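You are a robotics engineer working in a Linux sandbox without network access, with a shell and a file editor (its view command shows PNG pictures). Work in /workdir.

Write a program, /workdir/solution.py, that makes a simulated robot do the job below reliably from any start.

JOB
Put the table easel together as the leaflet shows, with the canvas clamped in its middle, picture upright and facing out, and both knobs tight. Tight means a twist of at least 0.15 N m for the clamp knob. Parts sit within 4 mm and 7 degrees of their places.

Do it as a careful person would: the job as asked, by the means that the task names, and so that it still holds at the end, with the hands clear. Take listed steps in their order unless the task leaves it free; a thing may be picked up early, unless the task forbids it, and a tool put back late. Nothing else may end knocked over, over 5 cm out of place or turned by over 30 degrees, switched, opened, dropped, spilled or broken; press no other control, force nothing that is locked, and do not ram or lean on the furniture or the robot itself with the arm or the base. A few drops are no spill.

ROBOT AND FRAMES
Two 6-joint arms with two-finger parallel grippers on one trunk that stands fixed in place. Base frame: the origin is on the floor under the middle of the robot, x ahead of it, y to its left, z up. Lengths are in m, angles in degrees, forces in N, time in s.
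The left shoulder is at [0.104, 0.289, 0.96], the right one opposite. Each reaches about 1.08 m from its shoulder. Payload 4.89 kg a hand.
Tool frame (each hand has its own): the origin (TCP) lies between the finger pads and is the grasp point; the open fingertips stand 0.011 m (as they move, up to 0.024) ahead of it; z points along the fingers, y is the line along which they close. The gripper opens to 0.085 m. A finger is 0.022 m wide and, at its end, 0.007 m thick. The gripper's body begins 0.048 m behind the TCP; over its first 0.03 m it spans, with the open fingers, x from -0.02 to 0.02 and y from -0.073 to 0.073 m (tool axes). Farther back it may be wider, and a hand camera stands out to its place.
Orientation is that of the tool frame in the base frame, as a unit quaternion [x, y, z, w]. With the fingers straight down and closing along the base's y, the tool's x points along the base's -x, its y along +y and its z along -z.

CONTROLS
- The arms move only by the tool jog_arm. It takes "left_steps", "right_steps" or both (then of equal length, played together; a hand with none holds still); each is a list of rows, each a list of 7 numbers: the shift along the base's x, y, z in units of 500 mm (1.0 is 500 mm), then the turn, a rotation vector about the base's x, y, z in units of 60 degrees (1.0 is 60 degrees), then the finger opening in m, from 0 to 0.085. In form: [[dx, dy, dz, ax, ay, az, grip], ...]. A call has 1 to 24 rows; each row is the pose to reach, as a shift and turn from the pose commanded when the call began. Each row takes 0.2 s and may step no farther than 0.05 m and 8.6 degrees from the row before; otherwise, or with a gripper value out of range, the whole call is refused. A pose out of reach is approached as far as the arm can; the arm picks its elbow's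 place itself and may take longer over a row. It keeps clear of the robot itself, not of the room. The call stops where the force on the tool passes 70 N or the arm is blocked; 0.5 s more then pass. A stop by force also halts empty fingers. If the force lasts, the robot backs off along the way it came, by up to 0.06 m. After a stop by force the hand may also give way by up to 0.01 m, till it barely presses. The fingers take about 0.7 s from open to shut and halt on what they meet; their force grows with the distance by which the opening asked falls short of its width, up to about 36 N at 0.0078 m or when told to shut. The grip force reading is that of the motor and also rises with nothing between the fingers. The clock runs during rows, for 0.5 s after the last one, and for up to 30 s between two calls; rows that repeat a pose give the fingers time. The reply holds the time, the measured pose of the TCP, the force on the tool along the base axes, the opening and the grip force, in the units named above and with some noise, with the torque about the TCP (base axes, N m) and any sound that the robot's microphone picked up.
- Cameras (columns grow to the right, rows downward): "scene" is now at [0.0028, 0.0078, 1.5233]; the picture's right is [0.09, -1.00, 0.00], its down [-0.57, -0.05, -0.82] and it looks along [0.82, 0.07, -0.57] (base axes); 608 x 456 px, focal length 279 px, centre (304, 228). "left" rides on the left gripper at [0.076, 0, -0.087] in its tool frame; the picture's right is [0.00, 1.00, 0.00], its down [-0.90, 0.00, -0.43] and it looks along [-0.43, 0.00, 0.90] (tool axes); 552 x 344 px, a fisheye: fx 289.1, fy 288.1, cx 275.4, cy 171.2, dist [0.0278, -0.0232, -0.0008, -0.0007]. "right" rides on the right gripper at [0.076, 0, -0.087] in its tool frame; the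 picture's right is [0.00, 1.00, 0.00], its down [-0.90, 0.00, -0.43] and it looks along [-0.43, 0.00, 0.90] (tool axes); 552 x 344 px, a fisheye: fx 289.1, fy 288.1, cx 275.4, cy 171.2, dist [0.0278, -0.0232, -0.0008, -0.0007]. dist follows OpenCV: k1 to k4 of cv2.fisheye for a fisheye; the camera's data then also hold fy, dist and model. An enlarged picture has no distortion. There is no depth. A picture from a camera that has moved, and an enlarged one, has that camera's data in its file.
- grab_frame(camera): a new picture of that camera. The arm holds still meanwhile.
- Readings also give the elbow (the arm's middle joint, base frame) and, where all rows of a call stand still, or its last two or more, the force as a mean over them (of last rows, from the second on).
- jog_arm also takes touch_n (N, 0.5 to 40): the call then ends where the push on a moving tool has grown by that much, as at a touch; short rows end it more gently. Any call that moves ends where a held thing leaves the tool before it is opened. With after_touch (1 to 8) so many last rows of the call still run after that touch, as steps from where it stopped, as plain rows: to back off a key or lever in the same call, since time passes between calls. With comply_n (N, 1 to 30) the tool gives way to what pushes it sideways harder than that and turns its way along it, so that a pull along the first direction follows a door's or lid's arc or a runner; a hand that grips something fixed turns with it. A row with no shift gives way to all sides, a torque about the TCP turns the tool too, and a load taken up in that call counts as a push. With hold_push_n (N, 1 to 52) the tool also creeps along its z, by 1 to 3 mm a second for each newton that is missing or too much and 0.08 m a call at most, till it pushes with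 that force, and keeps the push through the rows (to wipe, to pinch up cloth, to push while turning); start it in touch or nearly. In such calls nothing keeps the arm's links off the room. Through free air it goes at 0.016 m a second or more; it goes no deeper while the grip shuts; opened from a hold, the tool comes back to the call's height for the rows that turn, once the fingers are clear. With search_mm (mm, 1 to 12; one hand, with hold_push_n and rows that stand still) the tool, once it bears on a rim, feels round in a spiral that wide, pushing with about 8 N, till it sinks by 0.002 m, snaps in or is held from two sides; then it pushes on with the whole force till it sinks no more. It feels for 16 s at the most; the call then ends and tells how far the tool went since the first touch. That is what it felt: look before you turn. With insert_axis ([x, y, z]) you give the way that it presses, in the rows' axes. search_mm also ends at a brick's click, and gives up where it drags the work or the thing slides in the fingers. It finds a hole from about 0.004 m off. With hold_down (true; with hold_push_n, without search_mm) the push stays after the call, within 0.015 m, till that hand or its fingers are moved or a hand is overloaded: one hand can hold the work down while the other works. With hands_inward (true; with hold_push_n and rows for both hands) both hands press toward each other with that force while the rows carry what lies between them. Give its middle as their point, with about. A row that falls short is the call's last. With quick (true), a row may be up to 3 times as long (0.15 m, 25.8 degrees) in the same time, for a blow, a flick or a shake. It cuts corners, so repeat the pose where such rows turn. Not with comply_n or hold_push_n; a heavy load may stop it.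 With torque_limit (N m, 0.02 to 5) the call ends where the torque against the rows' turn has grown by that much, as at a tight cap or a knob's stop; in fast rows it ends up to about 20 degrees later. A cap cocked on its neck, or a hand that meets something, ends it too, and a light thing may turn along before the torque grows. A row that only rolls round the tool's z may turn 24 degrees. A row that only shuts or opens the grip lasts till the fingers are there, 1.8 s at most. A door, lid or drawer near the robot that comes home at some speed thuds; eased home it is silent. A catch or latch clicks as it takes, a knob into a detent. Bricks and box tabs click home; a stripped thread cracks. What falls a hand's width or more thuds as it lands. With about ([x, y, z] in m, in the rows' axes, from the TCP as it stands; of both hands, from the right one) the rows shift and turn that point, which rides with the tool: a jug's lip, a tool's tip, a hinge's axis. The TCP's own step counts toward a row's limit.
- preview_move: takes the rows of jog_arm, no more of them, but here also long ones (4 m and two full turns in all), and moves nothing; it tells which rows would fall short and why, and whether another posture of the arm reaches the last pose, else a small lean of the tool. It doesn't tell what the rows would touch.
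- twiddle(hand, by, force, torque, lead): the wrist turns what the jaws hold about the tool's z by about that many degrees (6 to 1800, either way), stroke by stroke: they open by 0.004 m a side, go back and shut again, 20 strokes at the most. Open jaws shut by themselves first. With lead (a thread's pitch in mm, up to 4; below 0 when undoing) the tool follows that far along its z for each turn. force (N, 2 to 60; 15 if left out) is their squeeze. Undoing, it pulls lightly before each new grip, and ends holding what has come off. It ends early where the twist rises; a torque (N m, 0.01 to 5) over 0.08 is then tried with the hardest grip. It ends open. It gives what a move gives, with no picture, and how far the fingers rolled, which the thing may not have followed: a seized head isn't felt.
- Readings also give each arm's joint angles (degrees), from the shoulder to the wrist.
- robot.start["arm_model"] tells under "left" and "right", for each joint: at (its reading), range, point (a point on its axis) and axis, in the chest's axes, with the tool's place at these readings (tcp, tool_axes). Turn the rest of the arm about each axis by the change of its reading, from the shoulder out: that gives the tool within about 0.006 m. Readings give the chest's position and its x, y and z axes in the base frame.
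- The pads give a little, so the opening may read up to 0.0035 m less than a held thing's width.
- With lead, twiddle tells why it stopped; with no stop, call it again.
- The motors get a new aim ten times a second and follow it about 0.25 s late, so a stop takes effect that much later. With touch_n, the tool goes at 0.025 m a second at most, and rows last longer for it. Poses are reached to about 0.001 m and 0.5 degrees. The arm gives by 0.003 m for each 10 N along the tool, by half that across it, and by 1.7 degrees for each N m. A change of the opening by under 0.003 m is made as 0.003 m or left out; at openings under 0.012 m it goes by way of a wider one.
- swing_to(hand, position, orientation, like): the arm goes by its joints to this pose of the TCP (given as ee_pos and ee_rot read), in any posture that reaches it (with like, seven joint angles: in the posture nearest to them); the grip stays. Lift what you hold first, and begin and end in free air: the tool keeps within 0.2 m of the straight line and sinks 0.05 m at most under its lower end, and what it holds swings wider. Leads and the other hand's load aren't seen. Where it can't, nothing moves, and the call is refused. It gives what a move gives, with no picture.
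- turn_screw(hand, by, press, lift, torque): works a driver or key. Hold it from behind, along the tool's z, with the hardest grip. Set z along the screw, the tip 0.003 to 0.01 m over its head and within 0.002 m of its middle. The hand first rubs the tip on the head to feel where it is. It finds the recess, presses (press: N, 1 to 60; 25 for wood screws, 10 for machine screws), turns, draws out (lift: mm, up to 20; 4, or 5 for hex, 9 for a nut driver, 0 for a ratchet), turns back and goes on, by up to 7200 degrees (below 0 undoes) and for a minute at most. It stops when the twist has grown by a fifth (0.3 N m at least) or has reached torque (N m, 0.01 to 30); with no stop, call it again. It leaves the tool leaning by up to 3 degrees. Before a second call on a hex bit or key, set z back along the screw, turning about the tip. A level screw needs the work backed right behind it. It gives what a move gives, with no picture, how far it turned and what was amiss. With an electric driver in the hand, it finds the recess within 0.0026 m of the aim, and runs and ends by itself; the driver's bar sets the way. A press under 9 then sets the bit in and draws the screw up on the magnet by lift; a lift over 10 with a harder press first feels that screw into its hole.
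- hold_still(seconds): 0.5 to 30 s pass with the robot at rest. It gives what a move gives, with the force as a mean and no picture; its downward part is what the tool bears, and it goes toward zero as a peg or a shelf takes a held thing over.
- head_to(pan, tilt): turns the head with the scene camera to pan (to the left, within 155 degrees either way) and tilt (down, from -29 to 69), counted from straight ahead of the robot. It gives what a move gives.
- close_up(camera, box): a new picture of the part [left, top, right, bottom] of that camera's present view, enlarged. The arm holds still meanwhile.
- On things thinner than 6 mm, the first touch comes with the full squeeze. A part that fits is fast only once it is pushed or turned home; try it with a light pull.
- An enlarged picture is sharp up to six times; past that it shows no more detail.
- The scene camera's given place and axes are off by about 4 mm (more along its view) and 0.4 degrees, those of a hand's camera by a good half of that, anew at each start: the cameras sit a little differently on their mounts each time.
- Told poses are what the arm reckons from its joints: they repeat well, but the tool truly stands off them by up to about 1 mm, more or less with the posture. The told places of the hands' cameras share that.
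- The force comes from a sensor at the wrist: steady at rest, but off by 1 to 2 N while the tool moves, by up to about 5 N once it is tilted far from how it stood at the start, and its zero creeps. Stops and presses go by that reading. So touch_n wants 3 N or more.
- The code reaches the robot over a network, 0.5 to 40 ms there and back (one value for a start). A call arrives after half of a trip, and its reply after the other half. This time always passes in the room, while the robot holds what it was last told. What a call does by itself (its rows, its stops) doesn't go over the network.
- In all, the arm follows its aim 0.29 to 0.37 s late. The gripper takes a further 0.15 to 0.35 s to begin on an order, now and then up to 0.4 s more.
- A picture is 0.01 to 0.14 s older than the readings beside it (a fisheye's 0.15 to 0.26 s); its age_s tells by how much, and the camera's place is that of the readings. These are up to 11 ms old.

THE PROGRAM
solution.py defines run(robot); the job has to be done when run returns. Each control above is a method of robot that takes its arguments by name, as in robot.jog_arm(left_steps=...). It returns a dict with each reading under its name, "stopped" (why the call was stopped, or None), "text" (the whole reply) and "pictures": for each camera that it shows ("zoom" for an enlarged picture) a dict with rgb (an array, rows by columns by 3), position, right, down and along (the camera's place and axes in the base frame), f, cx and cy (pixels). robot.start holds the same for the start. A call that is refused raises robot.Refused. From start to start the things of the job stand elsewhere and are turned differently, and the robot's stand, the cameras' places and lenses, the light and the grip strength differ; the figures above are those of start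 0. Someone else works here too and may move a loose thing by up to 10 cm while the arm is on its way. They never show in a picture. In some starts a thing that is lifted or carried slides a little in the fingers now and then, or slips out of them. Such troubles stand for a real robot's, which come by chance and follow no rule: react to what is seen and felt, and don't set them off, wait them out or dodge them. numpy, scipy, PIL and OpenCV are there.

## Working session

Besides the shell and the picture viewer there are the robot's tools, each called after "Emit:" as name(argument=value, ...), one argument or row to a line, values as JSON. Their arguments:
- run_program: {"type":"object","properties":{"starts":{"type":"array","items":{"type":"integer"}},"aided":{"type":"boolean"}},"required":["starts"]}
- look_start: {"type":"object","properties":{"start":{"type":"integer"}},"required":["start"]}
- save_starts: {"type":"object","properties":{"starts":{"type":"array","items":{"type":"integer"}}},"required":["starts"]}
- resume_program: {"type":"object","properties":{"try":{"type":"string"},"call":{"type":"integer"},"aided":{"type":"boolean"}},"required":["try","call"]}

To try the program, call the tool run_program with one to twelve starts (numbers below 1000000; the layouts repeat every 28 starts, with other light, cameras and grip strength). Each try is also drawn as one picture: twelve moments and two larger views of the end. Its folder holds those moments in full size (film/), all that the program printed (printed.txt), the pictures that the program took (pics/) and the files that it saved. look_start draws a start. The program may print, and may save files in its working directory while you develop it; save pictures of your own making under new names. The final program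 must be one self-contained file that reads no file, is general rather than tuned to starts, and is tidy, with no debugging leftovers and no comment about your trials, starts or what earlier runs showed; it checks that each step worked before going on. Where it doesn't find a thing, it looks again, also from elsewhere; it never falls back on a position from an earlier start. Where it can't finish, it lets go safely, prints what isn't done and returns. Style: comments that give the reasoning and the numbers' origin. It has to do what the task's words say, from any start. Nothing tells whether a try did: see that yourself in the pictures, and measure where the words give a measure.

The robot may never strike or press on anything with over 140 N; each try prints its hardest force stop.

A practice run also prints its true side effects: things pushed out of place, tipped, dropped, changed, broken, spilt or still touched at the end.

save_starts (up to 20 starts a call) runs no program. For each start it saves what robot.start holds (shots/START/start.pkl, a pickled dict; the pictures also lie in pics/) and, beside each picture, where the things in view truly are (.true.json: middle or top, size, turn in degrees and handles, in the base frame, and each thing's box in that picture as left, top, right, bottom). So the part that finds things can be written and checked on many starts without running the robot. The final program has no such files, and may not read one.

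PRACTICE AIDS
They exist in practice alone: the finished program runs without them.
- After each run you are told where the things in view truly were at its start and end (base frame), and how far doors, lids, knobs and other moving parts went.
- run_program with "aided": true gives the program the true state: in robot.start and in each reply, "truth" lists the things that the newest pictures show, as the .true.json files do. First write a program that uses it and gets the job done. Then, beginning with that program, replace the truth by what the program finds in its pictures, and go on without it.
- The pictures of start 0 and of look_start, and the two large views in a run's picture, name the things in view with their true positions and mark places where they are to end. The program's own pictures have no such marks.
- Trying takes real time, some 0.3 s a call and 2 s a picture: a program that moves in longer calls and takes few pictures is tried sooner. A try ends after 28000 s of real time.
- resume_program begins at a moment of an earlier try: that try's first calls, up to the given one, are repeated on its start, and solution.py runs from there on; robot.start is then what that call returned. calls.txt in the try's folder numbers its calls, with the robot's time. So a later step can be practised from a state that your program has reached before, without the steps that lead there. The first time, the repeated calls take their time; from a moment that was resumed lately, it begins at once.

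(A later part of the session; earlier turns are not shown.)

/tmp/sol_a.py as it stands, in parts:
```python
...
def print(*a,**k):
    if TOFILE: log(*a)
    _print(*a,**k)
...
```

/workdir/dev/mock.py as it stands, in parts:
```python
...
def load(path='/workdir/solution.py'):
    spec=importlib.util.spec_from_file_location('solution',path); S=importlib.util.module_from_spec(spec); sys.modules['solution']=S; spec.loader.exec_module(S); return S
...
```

Emit:
run_program(
  starts=[1012,1017,1018,1032,1033,1035,1010,1013,1021,1028],
)

```text
start 1012: the program ran to its end; ended at 2013 s after 947 calls; force stops 0; side effects: none; picture: runs/035_start1012/film.png
truly, at the start (base frame, m): easel upright middle [0.835, 0.406, 0.757], turned -90.0 degrees; ledge peg middle [0.715, 0.251, 0.768], turned -90.0 degrees; easel upright middle [0.835, 0.346, 0.757], turned -90.0 degrees; ledge peg middle [0.715, 0.151, 0.768], turned -90.0 degrees; easel ledge middle [0.805, 0.477, 0.753], turned 0.0 degrees; painted canvas middle [0.945, -0.079, 0.807], turned -90.0 degrees; canvas clamp middle [0.843, -0.018, 0.753], turned -85.0 degrees; easel top rail middle [0.805, 0.566, 0.748], turned 0.0 degrees; rinsing cup middle [0.705, -0.188, 0.763], turned -34.0 degrees; clamp knob middle [0.87, -0.162, 0.75], turned 62.0 degrees; clamp knob middle [0.806, -0.206, 0.75], turned -167.0 degrees; manikin hand middle [0.805, -0.284, 0.764], turned -90.0 degrees; manikin waist middle [0.723, -0.379, 0.751], turned -90.0 degrees; manikin forearm middle [0.805, -0.349, 0.77], turned -90.0 degrees
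truly, at the end (base frame, m): easel upright middle [0.909, 0.255, 0.916], turned -90.0 degrees; ledge peg middle [0.891, 0.256, 0.845], turned -100.0 degrees; easel upright middle [0.909, 0.146, 0.916], turned -90.0 degrees; ledge peg middle [0.89, 0.146, 0.845], turned -100.0 degrees; easel ledge middle [0.891, 0.201, 0.864], turned -90.0 degrees; painted canvas middle [0.897, 0.201, 0.933], turned -90.0 degrees; canvas clamp middle [0.917, 0.2, 1.0], turned -90.0 degrees; easel top rail middle [0.934, 0.201, 1.044], turned -90.0 degrees; rinsing cup middle [0.815, 0.201, 0.774], turned -1.0 degrees; clamp knob middle [0.935, 0.145, 1.058], turned 67.0 degrees; clamp knob middle [0.935, 0.255, 1.058], turned 171.0 degrees; manikin waist middle [0.723, -0.379, 0.751], turned -90.0 degrees
Setback: the knob isn't where it was.
The easel is put together, and both knobs are tight.

start 1017: the program ran to its end; ended at 1816 s after 856 calls; force stops 0; side effects: none; picture: runs/035_start1017/film.png
truly, at the start (base frame, m): easel upright middle [0.785, 0.306, 0.757], turned -90.0 degrees; ledge peg middle [0.665, 0.151, 0.768], turned -90.0 degrees; easel upright middle [0.785, 0.246, 0.757], turned -90.0 degrees; ledge peg middle [0.665, 0.051, 0.768], turned -90.0 degrees; easel ledge middle [0.755, 0.377, 0.753], turned 0.0 degrees; painted canvas middle [0.895, -0.179, 0.807], turned -90.0 degrees; canvas clamp middle [0.808, -0.141, 0.753], turned 104.0 degrees; easel top rail middle [0.755, 0.466, 0.748], turned 0.0 degrees; rinsing cup middle [0.784, -0.273, 0.763], turned 111.0 degrees; clamp knob middle [0.719, -0.057, 0.75], turned 7.0 degrees; clamp knob middle [0.722, -0.291, 0.75], turned 156.0 degrees; easel base middle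 [0.822, 0.101, 0.776], turned -90.0 degrees; easel parts board middle [0.785, 0.101, 0.75], turned -90.0 degrees; manikin hand middle [0.755, -0.384, 0.764], turned -90.0 degrees; manikin waist middle [0.673, -0.479, 0.751], turned -90.0 degrees; easel leaflet middle [1.052, 0.321, 0.863], turned -90.0 degrees
truly, at the end (base frame, m): easel upright middle [0.856, 0.154, 0.916], turned -91.0 degrees; ledge peg middle [0.838, 0.155, 0.845], turned 117.0 degrees; easel upright middle [0.855, 0.045, 0.916], turned -91.0 degrees; ledge peg middle [0.837, 0.046, 0.845], turned 124.0 degrees; easel ledge middle [0.838, 0.1, 0.864], turned -91.0 degrees; painted canvas middle [0.844, 0.1, 0.934], turned -91.0 degrees; canvas clamp middle [0.864, 0.099, 1.001], turned -91.0 degrees; easel top rail middle [0.881, 0.1, 1.044], turned -91.0 degrees; rinsing cup middle [0.762, 0.101, 0.774], turned -31.0 degrees; clamp knob middle [0.882, 0.045, 1.058], turned -39.0 degrees; clamp knob middle [0.883, 0.154, 1.058], turned 156.0 degrees; manikin waist middle [0.673, -0.479, 0.751], turned -90.0 degrees; manikin upper arm middle [0.755, -0.514, 0.776], turned -90.0 degrees; manikin forearm middle [0.755, -0.449, 0.77], turned -90.0 degrees; manikin hand middle [0.755, -0.384, 0.764], turned -90.0 degrees
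The easel is put together, and both knobs are tight.

start 1018: the program ran to its end; ended at 1809 s after 886 calls; force stops 0; side effects: none; picture: runs/035_start1018/film.png
truly, at the start (base frame, m): easel upright middle [0.835, 0.306, 0.757], turned -90.0 degrees; ledge peg middle [0.715, 0.151, 0.768], turned -90.0 degrees; easel upright middle [0.835, 0.246, 0.757], turned -90.0 degrees; ledge peg middle [0.715, 0.051, 0.768], turned -90.0 degrees; easel ledge middle [0.805, 0.377, 0.753], turned 0.0 degrees; painted canvas middle [0.945, -0.179, 0.807], turned -90.0 degrees; canvas clamp middle [0.794, -0.258, 0.75], turned -38.0 degrees; easel top rail middle [0.805, 0.466, 0.748], turned 0.0 degrees; rinsing cup middle [0.776, -0.147, 0.763], turned 6.0 degrees; clamp knob middle [0.771, -0.065, 0.75], turned -35.0 degrees; clamp knob middle [0.702, -0.154, 0.75], turned 87.0 degrees; easel parts board middle [0.835, 0.101, 0.75], turned -90.0 degrees; easel base middle [0.872, 0.101, 0.776], turned -90.0 degrees; manikin hand middle [0.805, -0.384, 0.764], turned -90.0 degrees
truly, at the end (base frame, m): easel upright middle [0.908, 0.156, 0.916], turned -91.0 degrees; ledge peg middle [0.89, 0.156, 0.845], turned 99.0 degrees; easel upright middle [0.907, 0.047, 0.916], turned -91.0 degrees; ledge peg middle [0.889, 0.047, 0.845], turned 95.0 degrees; easel ledge middle [0.89, 0.102, 0.864], turned -91.0 degrees; painted canvas middle [0.896, 0.101, 0.934], turned -91.0 degrees; canvas clamp middle [0.915, 0.101, 1.001], turned -91.0 degrees; easel top rail middle [0.932, 0.101, 1.044], turned -91.0 degrees; rinsing cup middle [0.814, 0.102, 0.774], turned 126.0 degrees; clamp knob middle [0.933, 0.047, 1.058], turned -76.0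 degrees; clamp knob middle [0.935, 0.155, 1.058], turned 83.0 degrees; manikin waist middle [0.723, -0.479, 0.751], turned -90.0 degrees
Setback: the upright didn't go in.
The easel is put together, and both knobs are tight.

start 1032: the program ran to its end; ended at 2022 s after 921 calls; force stops 0; side effects: none; picture: runs/035_start1032/film.png
truly, at the start (base frame, m): easel upright middle [0.785, 0.306, 0.757], turned -90.0 degrees; ledge peg middle [0.665, 0.151, 0.768], turned -90.0 degrees; easel upright middle [0.785, 0.246, 0.757], turned -90.0 degrees; ledge peg middle [0.665, 0.051, 0.768], turned -90.0 degrees; easel ledge middle [0.755, 0.377, 0.753], turned 0.0 degrees; painted canvas middle [0.895, -0.179, 0.807], turned -90.0 degrees; canvas clamp middle [0.783, -0.117, 0.753], turned 161.0 degrees; easel top rail middle [0.755, 0.466, 0.748], turned 0.0 degrees; rinsing cup middle [0.844, -0.269, 0.763], turned 115.0 degrees; clamp knob middle [0.967, -0.098, 0.738], turned 133.0 degrees; clamp knob middle [0.614, -0.185, 0.74], turned 8.0 degrees; manikin hand middle [0.755, -0.384, 0.764], turned -90.0 degrees; manikin waist middle [0.673, -0.479, 0.751], turned -90.0 degrees; manikin forearm middle [0.755, -0.449, 0.77], turned -90.0 degrees
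truly, at the end (base frame, m): easel upright middle [0.857, 0.154, 0.916], turned -90.0 degrees; ledge peg middle [0.839, 0.154, 0.845], turned -95.0 degrees; easel upright middle [0.856, 0.044, 0.916], turned -90.0 degrees; ledge peg middle [0.838, 0.044, 0.845], turned -96.0 degrees; easel ledge middle [0.839, 0.1, 0.864], turned -90.0 degrees; painted canvas middle [0.845, 0.1, 0.934], turned -90.0 degrees; canvas clamp middle [0.864, 0.099, 1.001], turned -90.0 degrees; easel top rail middle [0.881, 0.099, 1.044], turned -90.0 degrees; rinsing cup middle [0.763, 0.1, 0.774], turned -126.0 degrees; clamp knob middle [0.883, 0.153, 1.058], turned 145.0 degrees; clamp knob middle [0.882, 0.044, 1.058], turned -7.0 degrees; manikin waist middle [0.673, -0.479, 0.751], turned -90.0 degrees; manikin upper arm middle [0.755, -0.514, 0.776], turned -90.0 degrees; manikin forearm middle [0.755, -0.449, 0.77], turned -90.0 degrees; manikin hand middle [0.755, -0.384, 0.764], turned -90.0 degrees
Setback: the upright didn't go in.
Setback: the upright didn't go in.
The easel is put together, and both knobs are tight.

start 1033: the program ran to its end; ended at 1766 s after 854 calls; force stops 0; side effects: none; picture: runs/035_start1033/film.png
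truly, at the start (base frame, m): easel upright middle [0.785, 0.306, 0.757], turned -90.0 degrees; ledge peg middle [0.665, 0.151, 0.768], turned -90.0 degrees; easel upright middle [0.785, 0.246, 0.757], turned -90.0 degrees; ledge peg middle [0.665, 0.051, 0.768], turned -90.0 degrees; easel ledge middle [0.755, 0.377, 0.753], turned 0.0 degrees; painted canvas middle [0.895, -0.179, 0.807], turned -90.0 degrees; canvas clamp middle [0.81, -0.062, 0.75], turned -179.0 degrees; easel top rail middle [0.755, 0.466, 0.748], turned 0.0 degrees; rinsing cup middle [0.965, -0.162, 0.756], turned -35.0 degrees; clamp knob middle [0.7, -0.23, 0.75], turned -12.0 degrees; clamp knob middle [0.722, -0.133, 0.75], turned -107.0 degrees; manikin hand middle [0.755, -0.384, 0.764], turned -90.0 degrees; easel parts board middle [0.785, 0.101, 0.75], turned -90.0 degrees; easel base middle [0.822, 0.101, 0.776], turned -90.0 degrees; manikin hips middle [0.855, -0.374, 0.777], turned -90.0 degrees; manikin forearm middle [0.755, -0.449, 0.77], turned -90.0 degrees
truly, at the end (base frame, m): easel upright middle [0.859, 0.157, 0.916], turned -90.0 degrees; ledge peg middle [0.841, 0.157, 0.845], turned 85.0 degrees; easel upright middle [0.858, 0.047, 0.916], turned -90.0 degrees; ledge peg middle [0.84, 0.047, 0.845], turned 87.0 degrees; easel ledge middle [0.841, 0.102, 0.864], turned -90.0 degrees; painted canvas middle [0.847, 0.102, 0.934], turned -90.0 degrees; canvas clamp middle [0.866, 0.101, 1.001], turned -90.0 degrees; easel top rail middle [0.883, 0.103, 1.044], turned -90.0 degrees; rinsing cup middle [0.765, 0.102, 0.774], turned -28.0 degrees; clamp knob middle [0.884, 0.047, 1.058], turned -57.0 degrees; clamp knob middle [0.885, 0.157, 1.058], turned -142.0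 degrees; manikin waist middle [0.673, -0.479, 0.751], turned -90.0 degrees; manikin upper arm middle [0.755, -0.514, 0.776], turned -90.0 degrees; manikin forearm middle [0.755, -0.449, 0.77], turned -90.0 degrees; manikin hand middle [0.755, -0.384, 0.764], turned -90.0 degrees
The easel is put together, and both knobs are tight.

start 1035: the program ran to its end; ended at 1931 s after 905 calls; force stops 0; side effects: none; picture: runs/035_start1035/film.png
truly, at the start (base frame, m): easel upright middle [0.835, 0.306, 0.757], turned -90.0 degrees; ledge peg middle [0.715, 0.151, 0.768], turned -90.0 degrees; easel upright middle [0.835, 0.246, 0.757], turned -90.0 degrees; ledge peg middle [0.715, 0.051, 0.768], turned -90.0 degrees; easel ledge middle [0.805, 0.377, 0.753], turned 0.0 degrees; painted canvas middle [0.945, -0.179, 0.807], turned -90.0 degrees; canvas clamp middle [0.772, -0.065, 0.75], turned -165.0 degrees; easel top rail middle [0.805, 0.466, 0.748], turned 0.0 degrees; clamp knob middle [0.761, -0.268, 0.75], turned -85.0 degrees; clamp knob middle [0.893, -0.098, 0.75], turned -37.0 degrees; manikin hand middle [0.805, -0.384, 0.764], turned -90.0 degrees; manikin forearm middle [0.805, -0.449, 0.77], turned -90.0 degrees; easel parts board middle [0.835, 0.101, 0.75], turned -90.0 degrees; manikin waist middle [0.723, -0.479, 0.751], turned -90.0 degrees; manikin hips middle [0.905, -0.374, 0.777], turned -90.0 degrees; easel base middle [0.872, 0.101, 0.776], turned -90.0 degrees
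truly, at the end (base frame, m): easel upright middle [0.909, 0.156, 0.916], turned -91.0 degrees; ledge peg middle [0.891, 0.156, 0.845], turned 84.0 degrees; easel upright middle [0.907, 0.046, 0.916], turned -91.0 degrees; ledge peg middle [0.889, 0.046, 0.845], turned 92.0 degrees; easel ledge middle [0.891, 0.102, 0.864], turned -91.0 degrees; painted canvas middle [0.896, 0.101, 0.934], turned -91.0 degrees; canvas clamp middle [0.916, 0.1, 1.001], turned -91.0 degrees; easel top rail middle [0.933, 0.102, 1.044], turned -91.0 degrees; rinsing cup middle [0.814, 0.102, 0.774], turned -71.0 degrees; clamp knob middle [0.936, 0.155, 1.058], turned -82.0 degrees; clamp knob middle [0.934, 0.046, 1.058], turned -143.0 degrees; manikin waist middle [0.723, -0.479, 0.751], turned -90.0 degrees
Setback: the upright slipped out of the fingers.
The easel is put together, and both knobs are tight.

start 1010: the program ran to its end; ended at 2426 s after 1051 calls; force stops 0; side effects: none; picture: runs/035_start1010/film.png
truly, at the start (base frame, m): easel upright middle [0.785, 0.406, 0.757], turned -90.0 degrees; ledge peg middle [0.665, 0.251, 0.768], turned -90.0 degrees; easel upright middle [0.785, 0.346, 0.757], turned -90.0 degrees; ledge peg middle [0.665, 0.151, 0.768], turned -90.0 degrees; easel ledge middle [0.755, 0.477, 0.753], turned 0.0 degrees; painted canvas middle [0.895, -0.079, 0.807], turned -90.0 degrees; canvas clamp middle [0.769, -0.083, 0.75], turned -90.0 degrees; easel top rail middle [0.755, 0.566, 0.748], turned 0.0 degrees; rinsing cup middle [0.835, -0.055, 0.763], turned -163.0 degrees; clamp knob middle [0.695, 0.051, 0.75], turned 75.0 degrees; manikin hand middle [0.755, -0.284, 0.764], turned -90.0 degrees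; manikin waist middle [0.673, -0.379, 0.751], turned -90.0 degrees; manikin forearm middle [0.755, -0.349, 0.77], turned -90.0 degrees; manikin hips middle [0.855, -0.274, 0.777], turned -90.0 degrees; easel parts board middle [0.785, 0.201, 0.75], turned -90.0 degrees; manikin upper arm middle [0.755, -0.414, 0.776], turned -90.0 degrees
truly, at the end (base frame, m): easel upright middle [0.857, 0.257, 0.916], turned -89.0 degrees; ledge peg middle [0.839, 0.257, 0.845], turned -107.0 degrees; easel upright middle [0.859, 0.148, 0.916], turned -89.0 degrees; ledge peg middle [0.841, 0.147, 0.845], turned -108.0 degrees; easel ledge middle [0.841, 0.202, 0.864], turned -89.0 degrees; painted canvas middle [0.846, 0.202, 0.934], turned -89.0 degrees; canvas clamp middle [0.866, 0.202, 1.001], turned -89.0 degrees; easel top rail middle [0.883, 0.203, 1.044], turned -89.0 degrees; rinsing cup middle [0.764, 0.2, 0.774], turned -99.0 degrees; clamp knob middle [0.885, 0.148, 1.058], turned 41.0 degrees; clamp knob middle [0.884, 0.257, 1.058], turned 52.0 degrees; manikin waist middle [0.673, -0.379, 0.751], turned -90.0 degrees; manikin upper arm middle [0.755, -0.414, 0.776], turned -90.0 degrees; manikin upper arm middle [0.755, -0.644, 0.776], turned -90.0 degrees
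truly, parts that move: dryer switch slides from 0 (shut) to 13 (open) mm: 0 at the start, 0 to 0 on the way, 0 at the end
Setback: the knob isn't where it was.
Setback: no grasp for the knob.
Setback: no grasp for the knob.
Setback: no grasp for the knob.
Setback: no grasp for the knob.
Setback: no grasp for the knob.
Setback: no grasp for the knob.
The easel is put together, and both knobs are tight.

start 1013: the program ran to its end; ended at 1912 s after 877 calls; force stops 0; side effects: none; picture: runs/035_start1013/film.png
truly, at the start (base frame, m): easel upright middle [0.785, 0.356, 0.757], turned -90.0 degrees; ledge peg middle [0.665, 0.201, 0.768], turned -90.0 degrees; easel upright middle [0.785, 0.296, 0.757], turned -90.0 degrees; ledge peg middle [0.665, 0.101, 0.768], turned -90.0 degrees; easel ledge middle [0.755, 0.427, 0.753], turned 0.0 degrees; painted canvas middle [0.895, -0.129, 0.807], turned -90.0 degrees; easel top rail middle [0.755, 0.516, 0.748], turned 0.0 degrees; rinsing cup middle [0.769, -0.234, 0.763], turned 58.0 degrees; clamp knob middle [0.799, -0.052, 0.75], turned -15.0 degrees; clamp knob middle [0.631, -0.068, 0.75], turned 165.0 degrees; manikin hand middle [0.755, -0.334, 0.764], turned -90.0 degrees; easel parts board middle [0.785, 0.151, 0.75], turned -90.0 degrees; manikin waist middle [0.673, -0.429, 0.751], turned -90.0 degrees; manikin forearm middle [0.755, -0.399, 0.77], turned -90.0 degrees; easel base middle [0.822, 0.151, 0.776], turned -90.0 degrees; manikin hips middle [0.855, -0.324, 0.777], turned -90.0 degrees
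truly, at the end (base frame, m): easel upright middle [0.859, 0.205, 0.916], turned -91.0 degrees; ledge peg middle [0.841, 0.205, 0.845], turned 85.0 degrees; easel upright middle [0.857, 0.096, 0.916], turned -91.0 degrees; ledge peg middle [0.839, 0.095, 0.845], turned 92.0 degrees; easel ledge middle [0.841, 0.151, 0.864], turned -91.0 degrees; painted canvas middle [0.846, 0.151, 0.934], turned -91.0 degrees; canvas clamp middle [0.866, 0.15, 1.001], turned -91.0 degrees; easel top rail middle [0.883, 0.151, 1.044], turned -90.0 degrees; rinsing cup middle [0.764, 0.151, 0.774], turned 18.0 degrees; clamp knob middle [0.884, 0.095, 1.058], turned -8.0 degrees; clamp knob middle [0.885, 0.205, 1.058], turned 127.0 degrees; manikin waist middle [0.673, -0.429, 0.751], turned -90.0 degrees; manikin upper arm middle [0.755, -0.464, 0.776], turned -90.0 degrees; manikin forearm middle [0.755, -0.399, 0.77], turned -90.0 degrees
The easel is put together, and both knobs are tight.

start 1021: the program ran to its end; ended at 2433 s after 1112 calls; force stops 0; side effects: none; picture: runs/035_start1021/film.png
truly, at the start (base frame, m): easel upright middle [0.885, 0.406, 0.757], turned -90.0 degrees; ledge peg middle [0.765, 0.251, 0.768], turned -90.0 degrees; easel upright middle [0.885, 0.346, 0.757], turned -90.0 degrees; ledge peg middle [0.765, 0.151, 0.768], turned -90.0 degrees; easel ledge middle [0.855, 0.477, 0.753], turned 0.0 degrees; painted canvas middle [0.995, -0.079, 0.807], turned -90.0 degrees; canvas clamp middle [0.849, -0.147, 0.75], turned -95.0 degrees; easel top rail middle [0.855, 0.566, 0.748], turned 0.0 degrees; rinsing cup middle [0.73, -0.145, 0.763], turned -161.0 degrees; clamp knob middle [0.869, -0.003, 0.75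], turned 103.0 degrees
truly, at the end (base frame, m): easel upright middle [0.959, 0.255, 0.916], turned -90.0 degrees; ledge peg middle [0.941, 0.255, 0.845], turned 55.0 degrees; easel upright middle [0.958, 0.146, 0.916], turned -90.0 degrees; ledge peg middle [0.94, 0.146, 0.845], turned -56.0 degrees; easel ledge middle [0.941, 0.201, 0.864], turned -90.0 degrees; painted canvas middle [0.947, 0.201, 0.934], turned -90.0 degrees; canvas clamp middle [0.966, 0.2, 1.001], turned -90.0 degrees; easel top rail middle [0.983, 0.201, 1.044], turned -90.0 degrees; rinsing cup middle [0.865, 0.201, 0.774], turned -54.0 degrees; clamp knob middle [0.985, 0.255, 1.058], turned 82.0 degrees; clamp knob middle [0.984, 0.145, 1.058], turned 115.0 degrees
Setback: the upright slipped out of the fingers.
Setback: the ledge slipped out of the fingers.
Setback: the knob slipped out of the fingers.
The easel is put together, and both knobs are tight.

start 1028: the program ran to its end; ended at 1739 s after 851 calls; force stops 0; side effects: none; picture: runs/035_start1028/film.png
truly, at the start (base frame, m): easel upright middle [0.835, 0.306, 0.757], turned -90.0 degrees; ledge peg middle [0.715, 0.151, 0.768], turned -90.0 degrees; easel upright middle [0.835, 0.246, 0.757], turned -90.0 degrees; ledge peg middle [0.715, 0.051, 0.768], turned -90.0 degrees; easel ledge middle [0.805, 0.377, 0.753], turned 0.0 degrees; painted canvas middle [0.945, -0.179, 0.807], turned -90.0 degrees; canvas clamp middle [0.836, -0.169, 0.753], turned -90.0 degrees; easel top rail middle [0.805, 0.466, 0.748], turned 0.0 degrees; rinsing cup middle [0.724, -0.077, 0.763], turned 25.0 degrees; clamp knob middle [0.752, -0.151, 0.75], turned -123.0 degrees; clamp knob middle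 [0.661, -0.268, 0.743], turned 88.0 degrees; easel parts board middle [0.835, 0.101, 0.75], turned -90.0 degrees; easel base middle [0.872, 0.101, 0.776], turned -90.0 degrees
truly, at the end (base frame, m): easel upright middle [0.909, 0.156, 0.916], turned -91.0 degrees; ledge peg middle [0.891, 0.156, 0.845], turned 99.0 degrees; easel upright middle [0.907, 0.046, 0.916], turned -91.0 degrees; ledge peg middle [0.889, 0.046, 0.845], turned 99.0 degrees; easel ledge middle [0.891, 0.102, 0.864], turned -91.0 degrees; painted canvas middle [0.896, 0.101, 0.933], turned -91.0 degrees; canvas clamp middle [0.916, 0.1, 1.0], turned -91.0 degrees; easel top rail middle [0.933, 0.102, 1.044], turned -91.0 degrees; rinsing cup middle [0.814, 0.103, 0.774], turned 72.0 degrees; clamp knob middle [0.934, 0.045, 1.058], turned -166.0 degrees; clamp knob middle [0.936, 0.155, 1.058], turned -111.0 degrees; manikin waist middle [0.723, -0.479, 0.751], turned -90.0 degrees
The easel is put together, and both knobs are tight.
```

```bash
cd /workdir; cp solution.py dev/solution_035.py; ls runs/035_start1010 runs/035_start1010/film; cat dev/mont.py
```

```text
runs/035_start1010:
calls.txt
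film
film.png
pics
printed.txt
solution.py

runs/035_start1010/film:
00_0s.png
01_47s.png
02_133s.png
03_241s.png
04_397s.png
05_548s.png
06_848s.png
07_1113s.png
08_1376s.png
09_1703s.png
10_1996s.png
11_2426s.png
import sys
from PIL import Image, ImageDraw
def mont(files,out,cols=2,scale=1.0):
    ims=[Image.open(f).convert('RGB') for f in files]
    ims=[im.resize((int(im.width*scale),int(im.height*scale)),Image.LANCZOS) if scale!=1 else im for im in ims]
    w=max(i.width for i in ims);h=max(i.height for i in ims)
    W=Image.new('RGB',(w*cols,h*((len(ims)+cols-1)//cols)))
    for k,(im,f) in enumerate(zip(ims,files)):
        ImageDraw.Draw(im).text((3,3),'/'.join(f.split('/')[-2:])[:-4],fill=(255,255,0))
        W.paste(im,((k%cols)*w,(k//cols)*h))
    W.save(out)
if __name__=='__main__':
    import os; os.system('rm -f /workdir/pics/m.png'); mont(sys.argv[3:],'/workdir/pics/m.png',int(sys.argv[1]),float(sys.argv[2]))
```

View /workdir/runs/035_start1010/film.png

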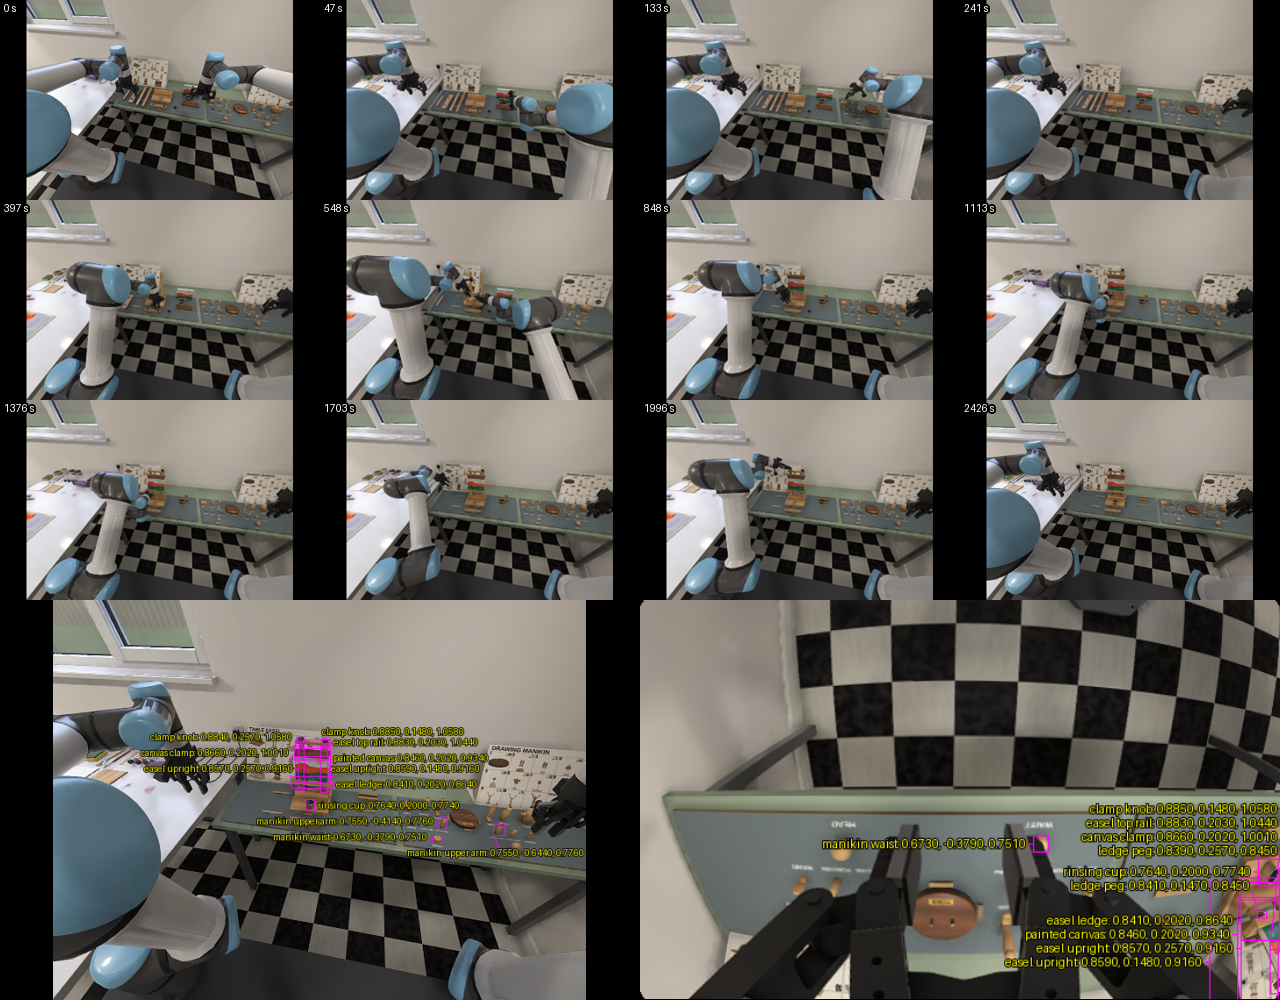

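```bash
cd /workdir; cat > /tmp/last.py <<'E'
import glob,json,sys,numpy as np
from PIL import Image, ImageDraw
run=sys.argv[1]; ims=[]
for d in sorted(glob.glob(f'/workdir/runs/{run}_*')):
    fs=sorted(glob.glob(d+'/pics/*_zoom.png'),key=lambda f:int(f.split('/')[-1].split('_')[0]))
    sc=[f for f in fs if json.load(open(f[:-4]+'.json')).get('position',[0,0,0])[2]>1.45]
    im=Image.open(sc[-3] if len(sys.argv)<3 else sc[int(sys.argv[2])]).convert('RGB')
    best=None
    for f in sc[::-1][:8]:
        j=json.load(open(f[:-4]+'.json'))
        if best is None or j['f']<best[0]-1: best=(j['f'],f)
    im=Image.open(best[1]).convert('RGB'); im.thumbnail((380,300)); ImageDraw.Draw(im).text((3,3),d[-4:],fill=(255,255,0)); ims.append(im)
W=Image.new('RGB',(380*4,300*((len(ims)+3)//4)))
for k,im in enumerate(ims): W.paste(im,(k%4*380,k//4*300))
W.save('/workdir/pics/ends.png')
E
python3 /tmp/last.py 035; ls pics | head -50
```

```text
ends.png
leafall.png
m.png
m1.png
o0.png
o1.png
scenes0.png
scenes1.png
```

View /workdir/pics/ends.png

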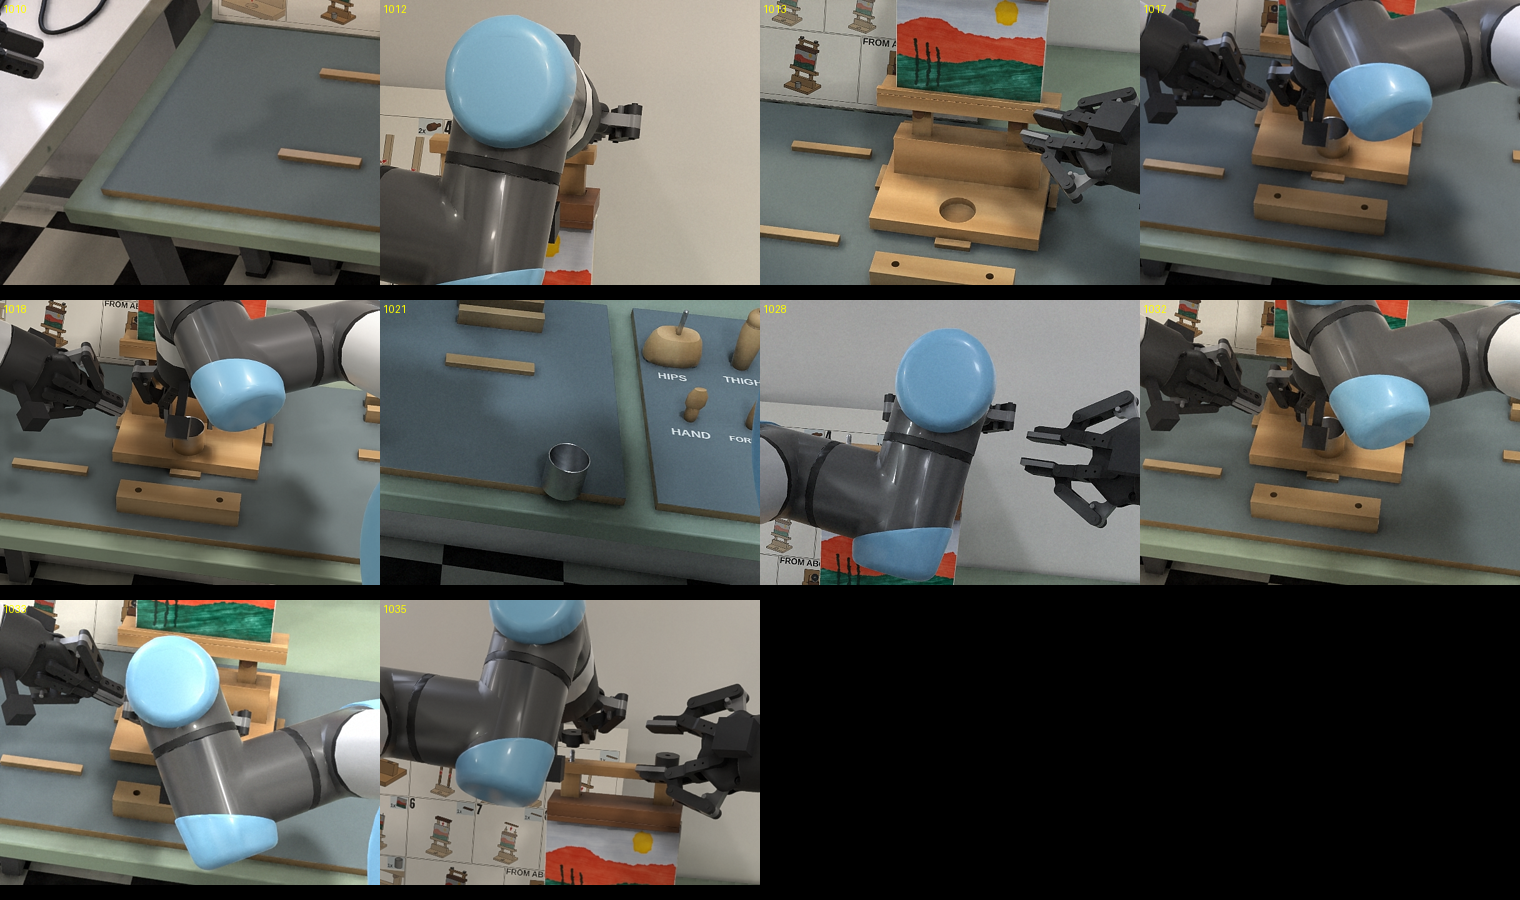

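```bash
cd /workdir; cat > /tmp/last.py <<'E'
import glob,json,sys,numpy as np
from PIL import Image, ImageDraw
run=sys.argv[1]; ims=[]
for d in sorted(glob.glob(f'/workdir/runs/{run}_*')):
    im=Image.open(sorted(glob.glob(d+'/film/*.png'))[-1]).convert('RGB')
    a=np.asarray(im).astype(int); w=im.width
    m=(a[...,0]>a[...,1]*1.8)&(a[...,0]>a[...,2]*2.2)&(a[...,0]>70); m[:,:int(w*.4)]=0; m[:,int(w*.65):]=0; m[int(im.height*.55):]=0
    ys,xs=np.nonzero(m); x,y=np.median(xs),np.median(ys); s=w/608
    im=im.crop((int(x-45*s),int(y-55*s),int(x+45*s),int(y+60*s))).resize((270,345),Image.LANCZOS); ImageDraw.Draw(im).text((3,3),d.split('start')[-1],fill=(255,255,0)); ims.append(im)
W=Image.new('RGB',(270*5,345*((len(ims)+4)//5)))
for k,im in enumerate(ims): W.paste(im,(k%5*270,k//5*345))
W.save('/workdir/pics/ends.png')
E
python3 /tmp/last.py 035
```

```text
(no output)
```

View /workdir/pics/ends.png

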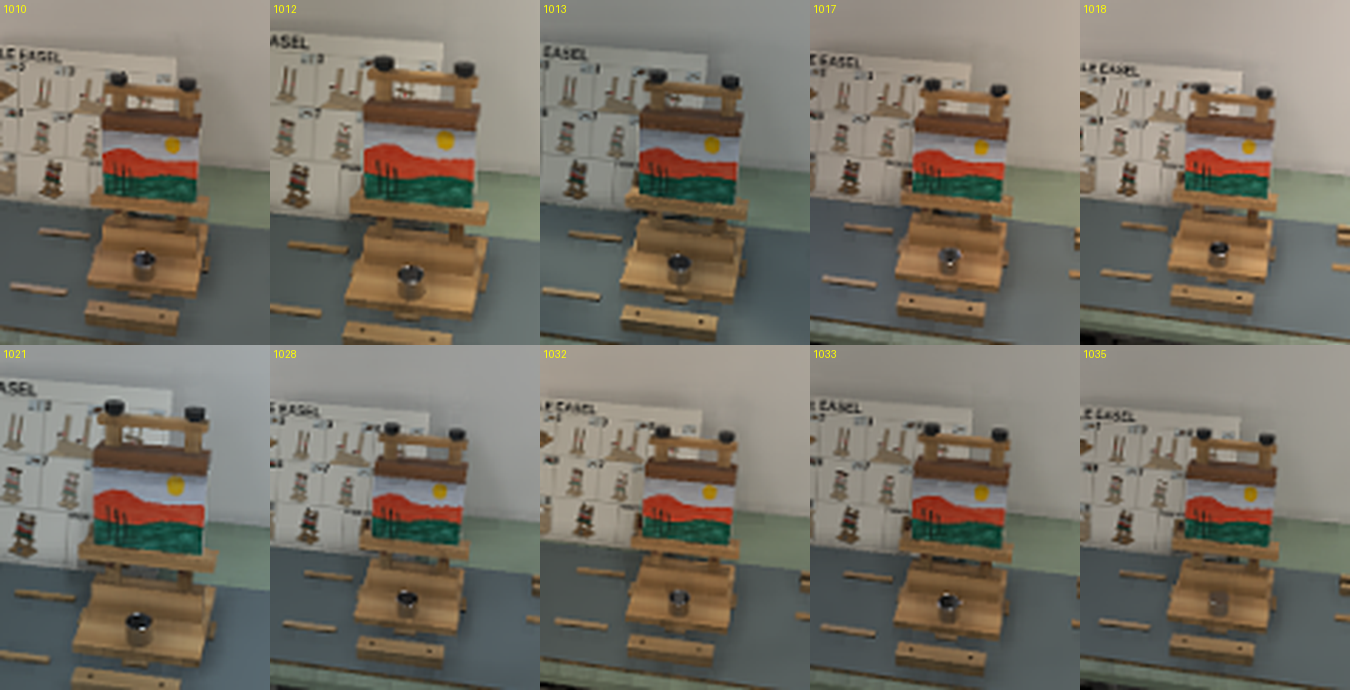

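View /workdir/pics/leafall.png

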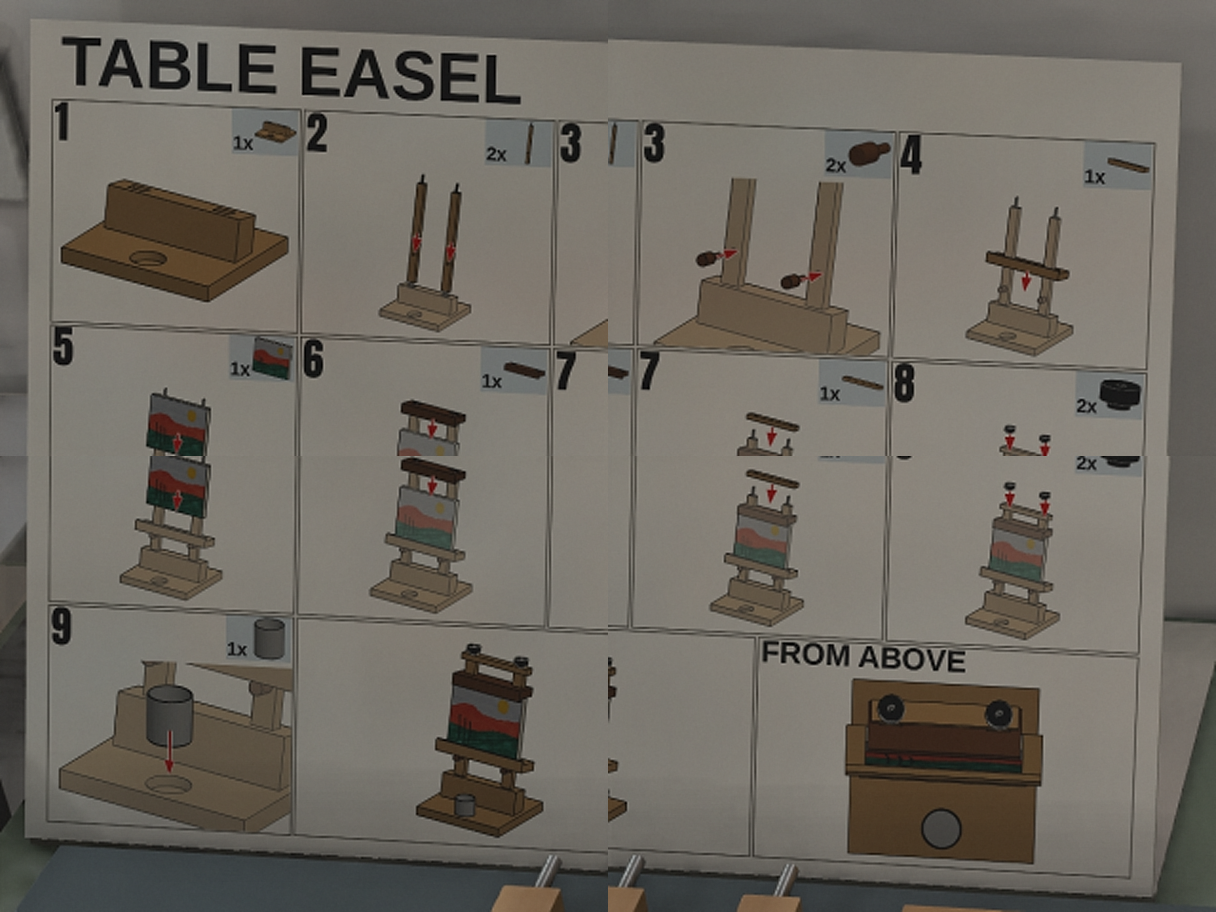

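```bash
cd /workdir; fs=$(ls runs/035_start1035/pics/*_zoom.png | sort -V | tail -15); python3 dev/mont.py 5 0.5 $fs
```

```text
(no output)
```

View /workdir/pics/m.png

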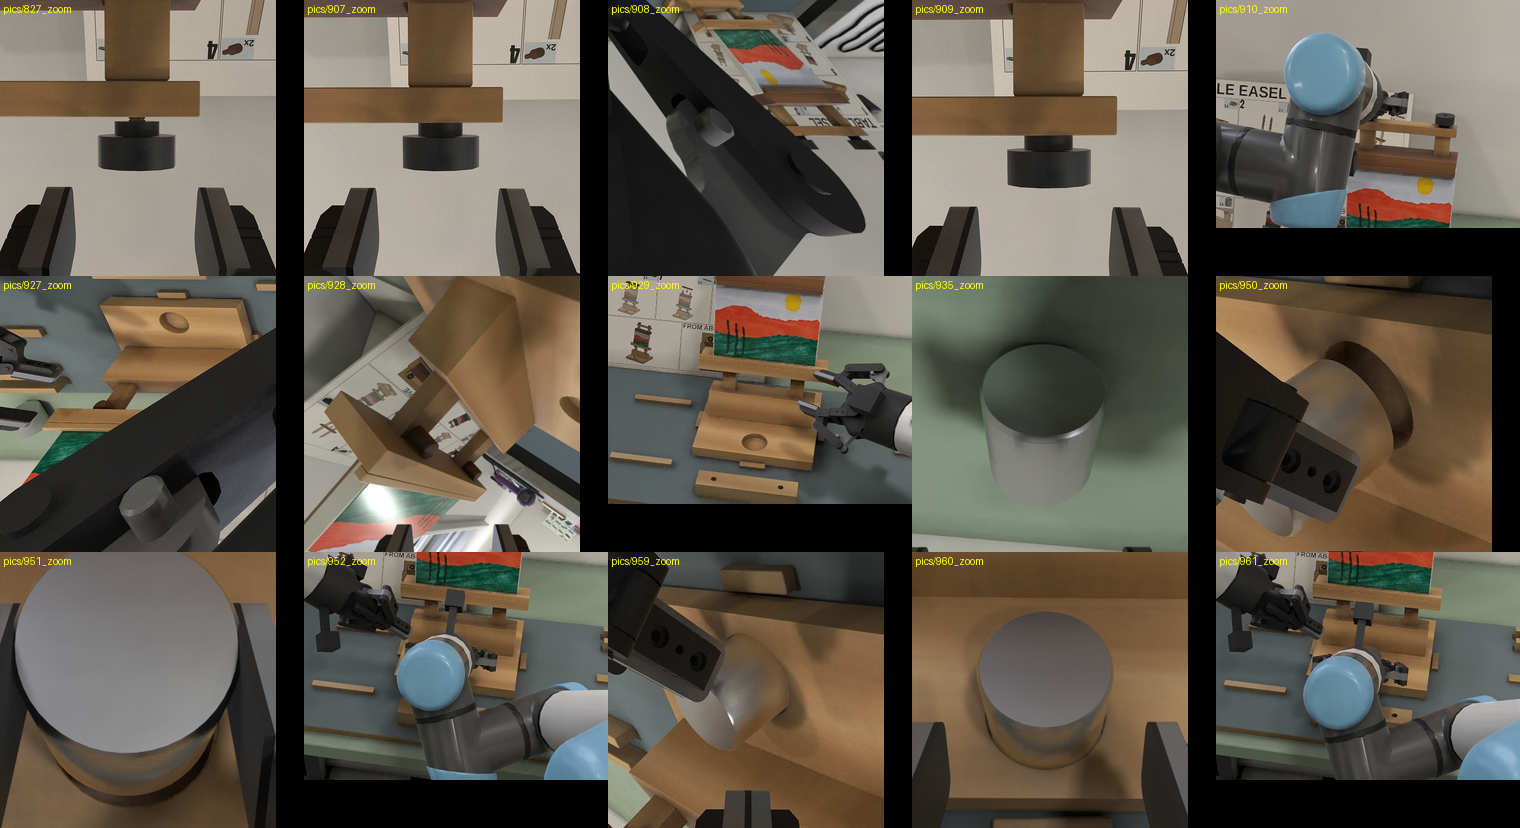

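```bash
cd /workdir; python3 - <<'E'
import json
L=json.load(open('dev/layouts.json'))
print(type(L), list(L)[:3] if isinstance(L,dict) else L[0])
k=list(L)[0]; print(json.dumps(L[k])[:900])
E
ls runs | tr '\n' ' '; ls shots | tr '\n' ' '; sed -i 's/int(x-45\*s),int(y-55\*s),int(x+45\*s),int(y+60\*s))).resize((270,345)/int(x-45*s),int(y-55*s),int(x+45*s),int(y+60*s))).resize((270,345)/' /tmp/last.py; python3 /tmp/last.py '03[14]'; python3 -c "
from PIL import Image
im=Image.open('/workdir/pics/ends.png'); im.resize((im.width*3//4,im.height*3//4)).save('/workdir/pics/ends.png')"
```

```text
<class 'dict'> ['0', '1', '2']
{"board": [0.785, 0.201], "loose": [["canvas clamp", [0.754, -0.134, 0.753], -106.0, 0], ["rinsing cup", [0.737, 0.008, 0.763], -155.0, 0], ["clamp knob", [0.637, -0.103, 0.75], 14.0, 0]]}
001_start0 004_start0 005_start0 006_start18 007_start18 008_start18 009_start18 010_start18 011_start18 012_start18 013_start18 014_start11 014_start14 014_start15 014_start24 014_start25 014_start27 014_start5 014_start6 015_start18 016_start18 017_start0 017_start1 017_start15 018_start0 019_start0 020_start0 021_start56 021_start58 021_start59 021_start60 021_start65 021_start68 022_start58 023_start58 024_start58 025_start58 026_start58 027_start11 027_start13 027_start17 027_start19 027_start21 027_start26 027_start27 027_start3 027_start5 027_start6 028_start0 028_start13 028_start15 028_start19 028_start24 028_start26 028_start27 028_start3 028_start5 028_start6 028_start7 028_start8 029_start0 029_start13 029_start15 029_start3 029_start6 029_start7 030_start0 030_start13 030_start14 030_start21 030_start26 030_start3 030_start6 030_start7 031_start100 031_start85 031_start86 031_start89 031_start92 031_start95 031_start96 031_start99 032_start92 033_start92 034_start101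 034_start102 034_start103 034_start104 034_start106 034_start107 034_start86 034_start92 035_start1010 035_start1012 035_start1013 035_start1017 035_start1018 035_start1021 035_start1028 035_start1032 035_start1033 035_start1035 0 1 10 11 12 13 14 15 16 17 18 19 2 20 21 22 23 24 25 26 27 3 4 5 6 7 8 9 
```

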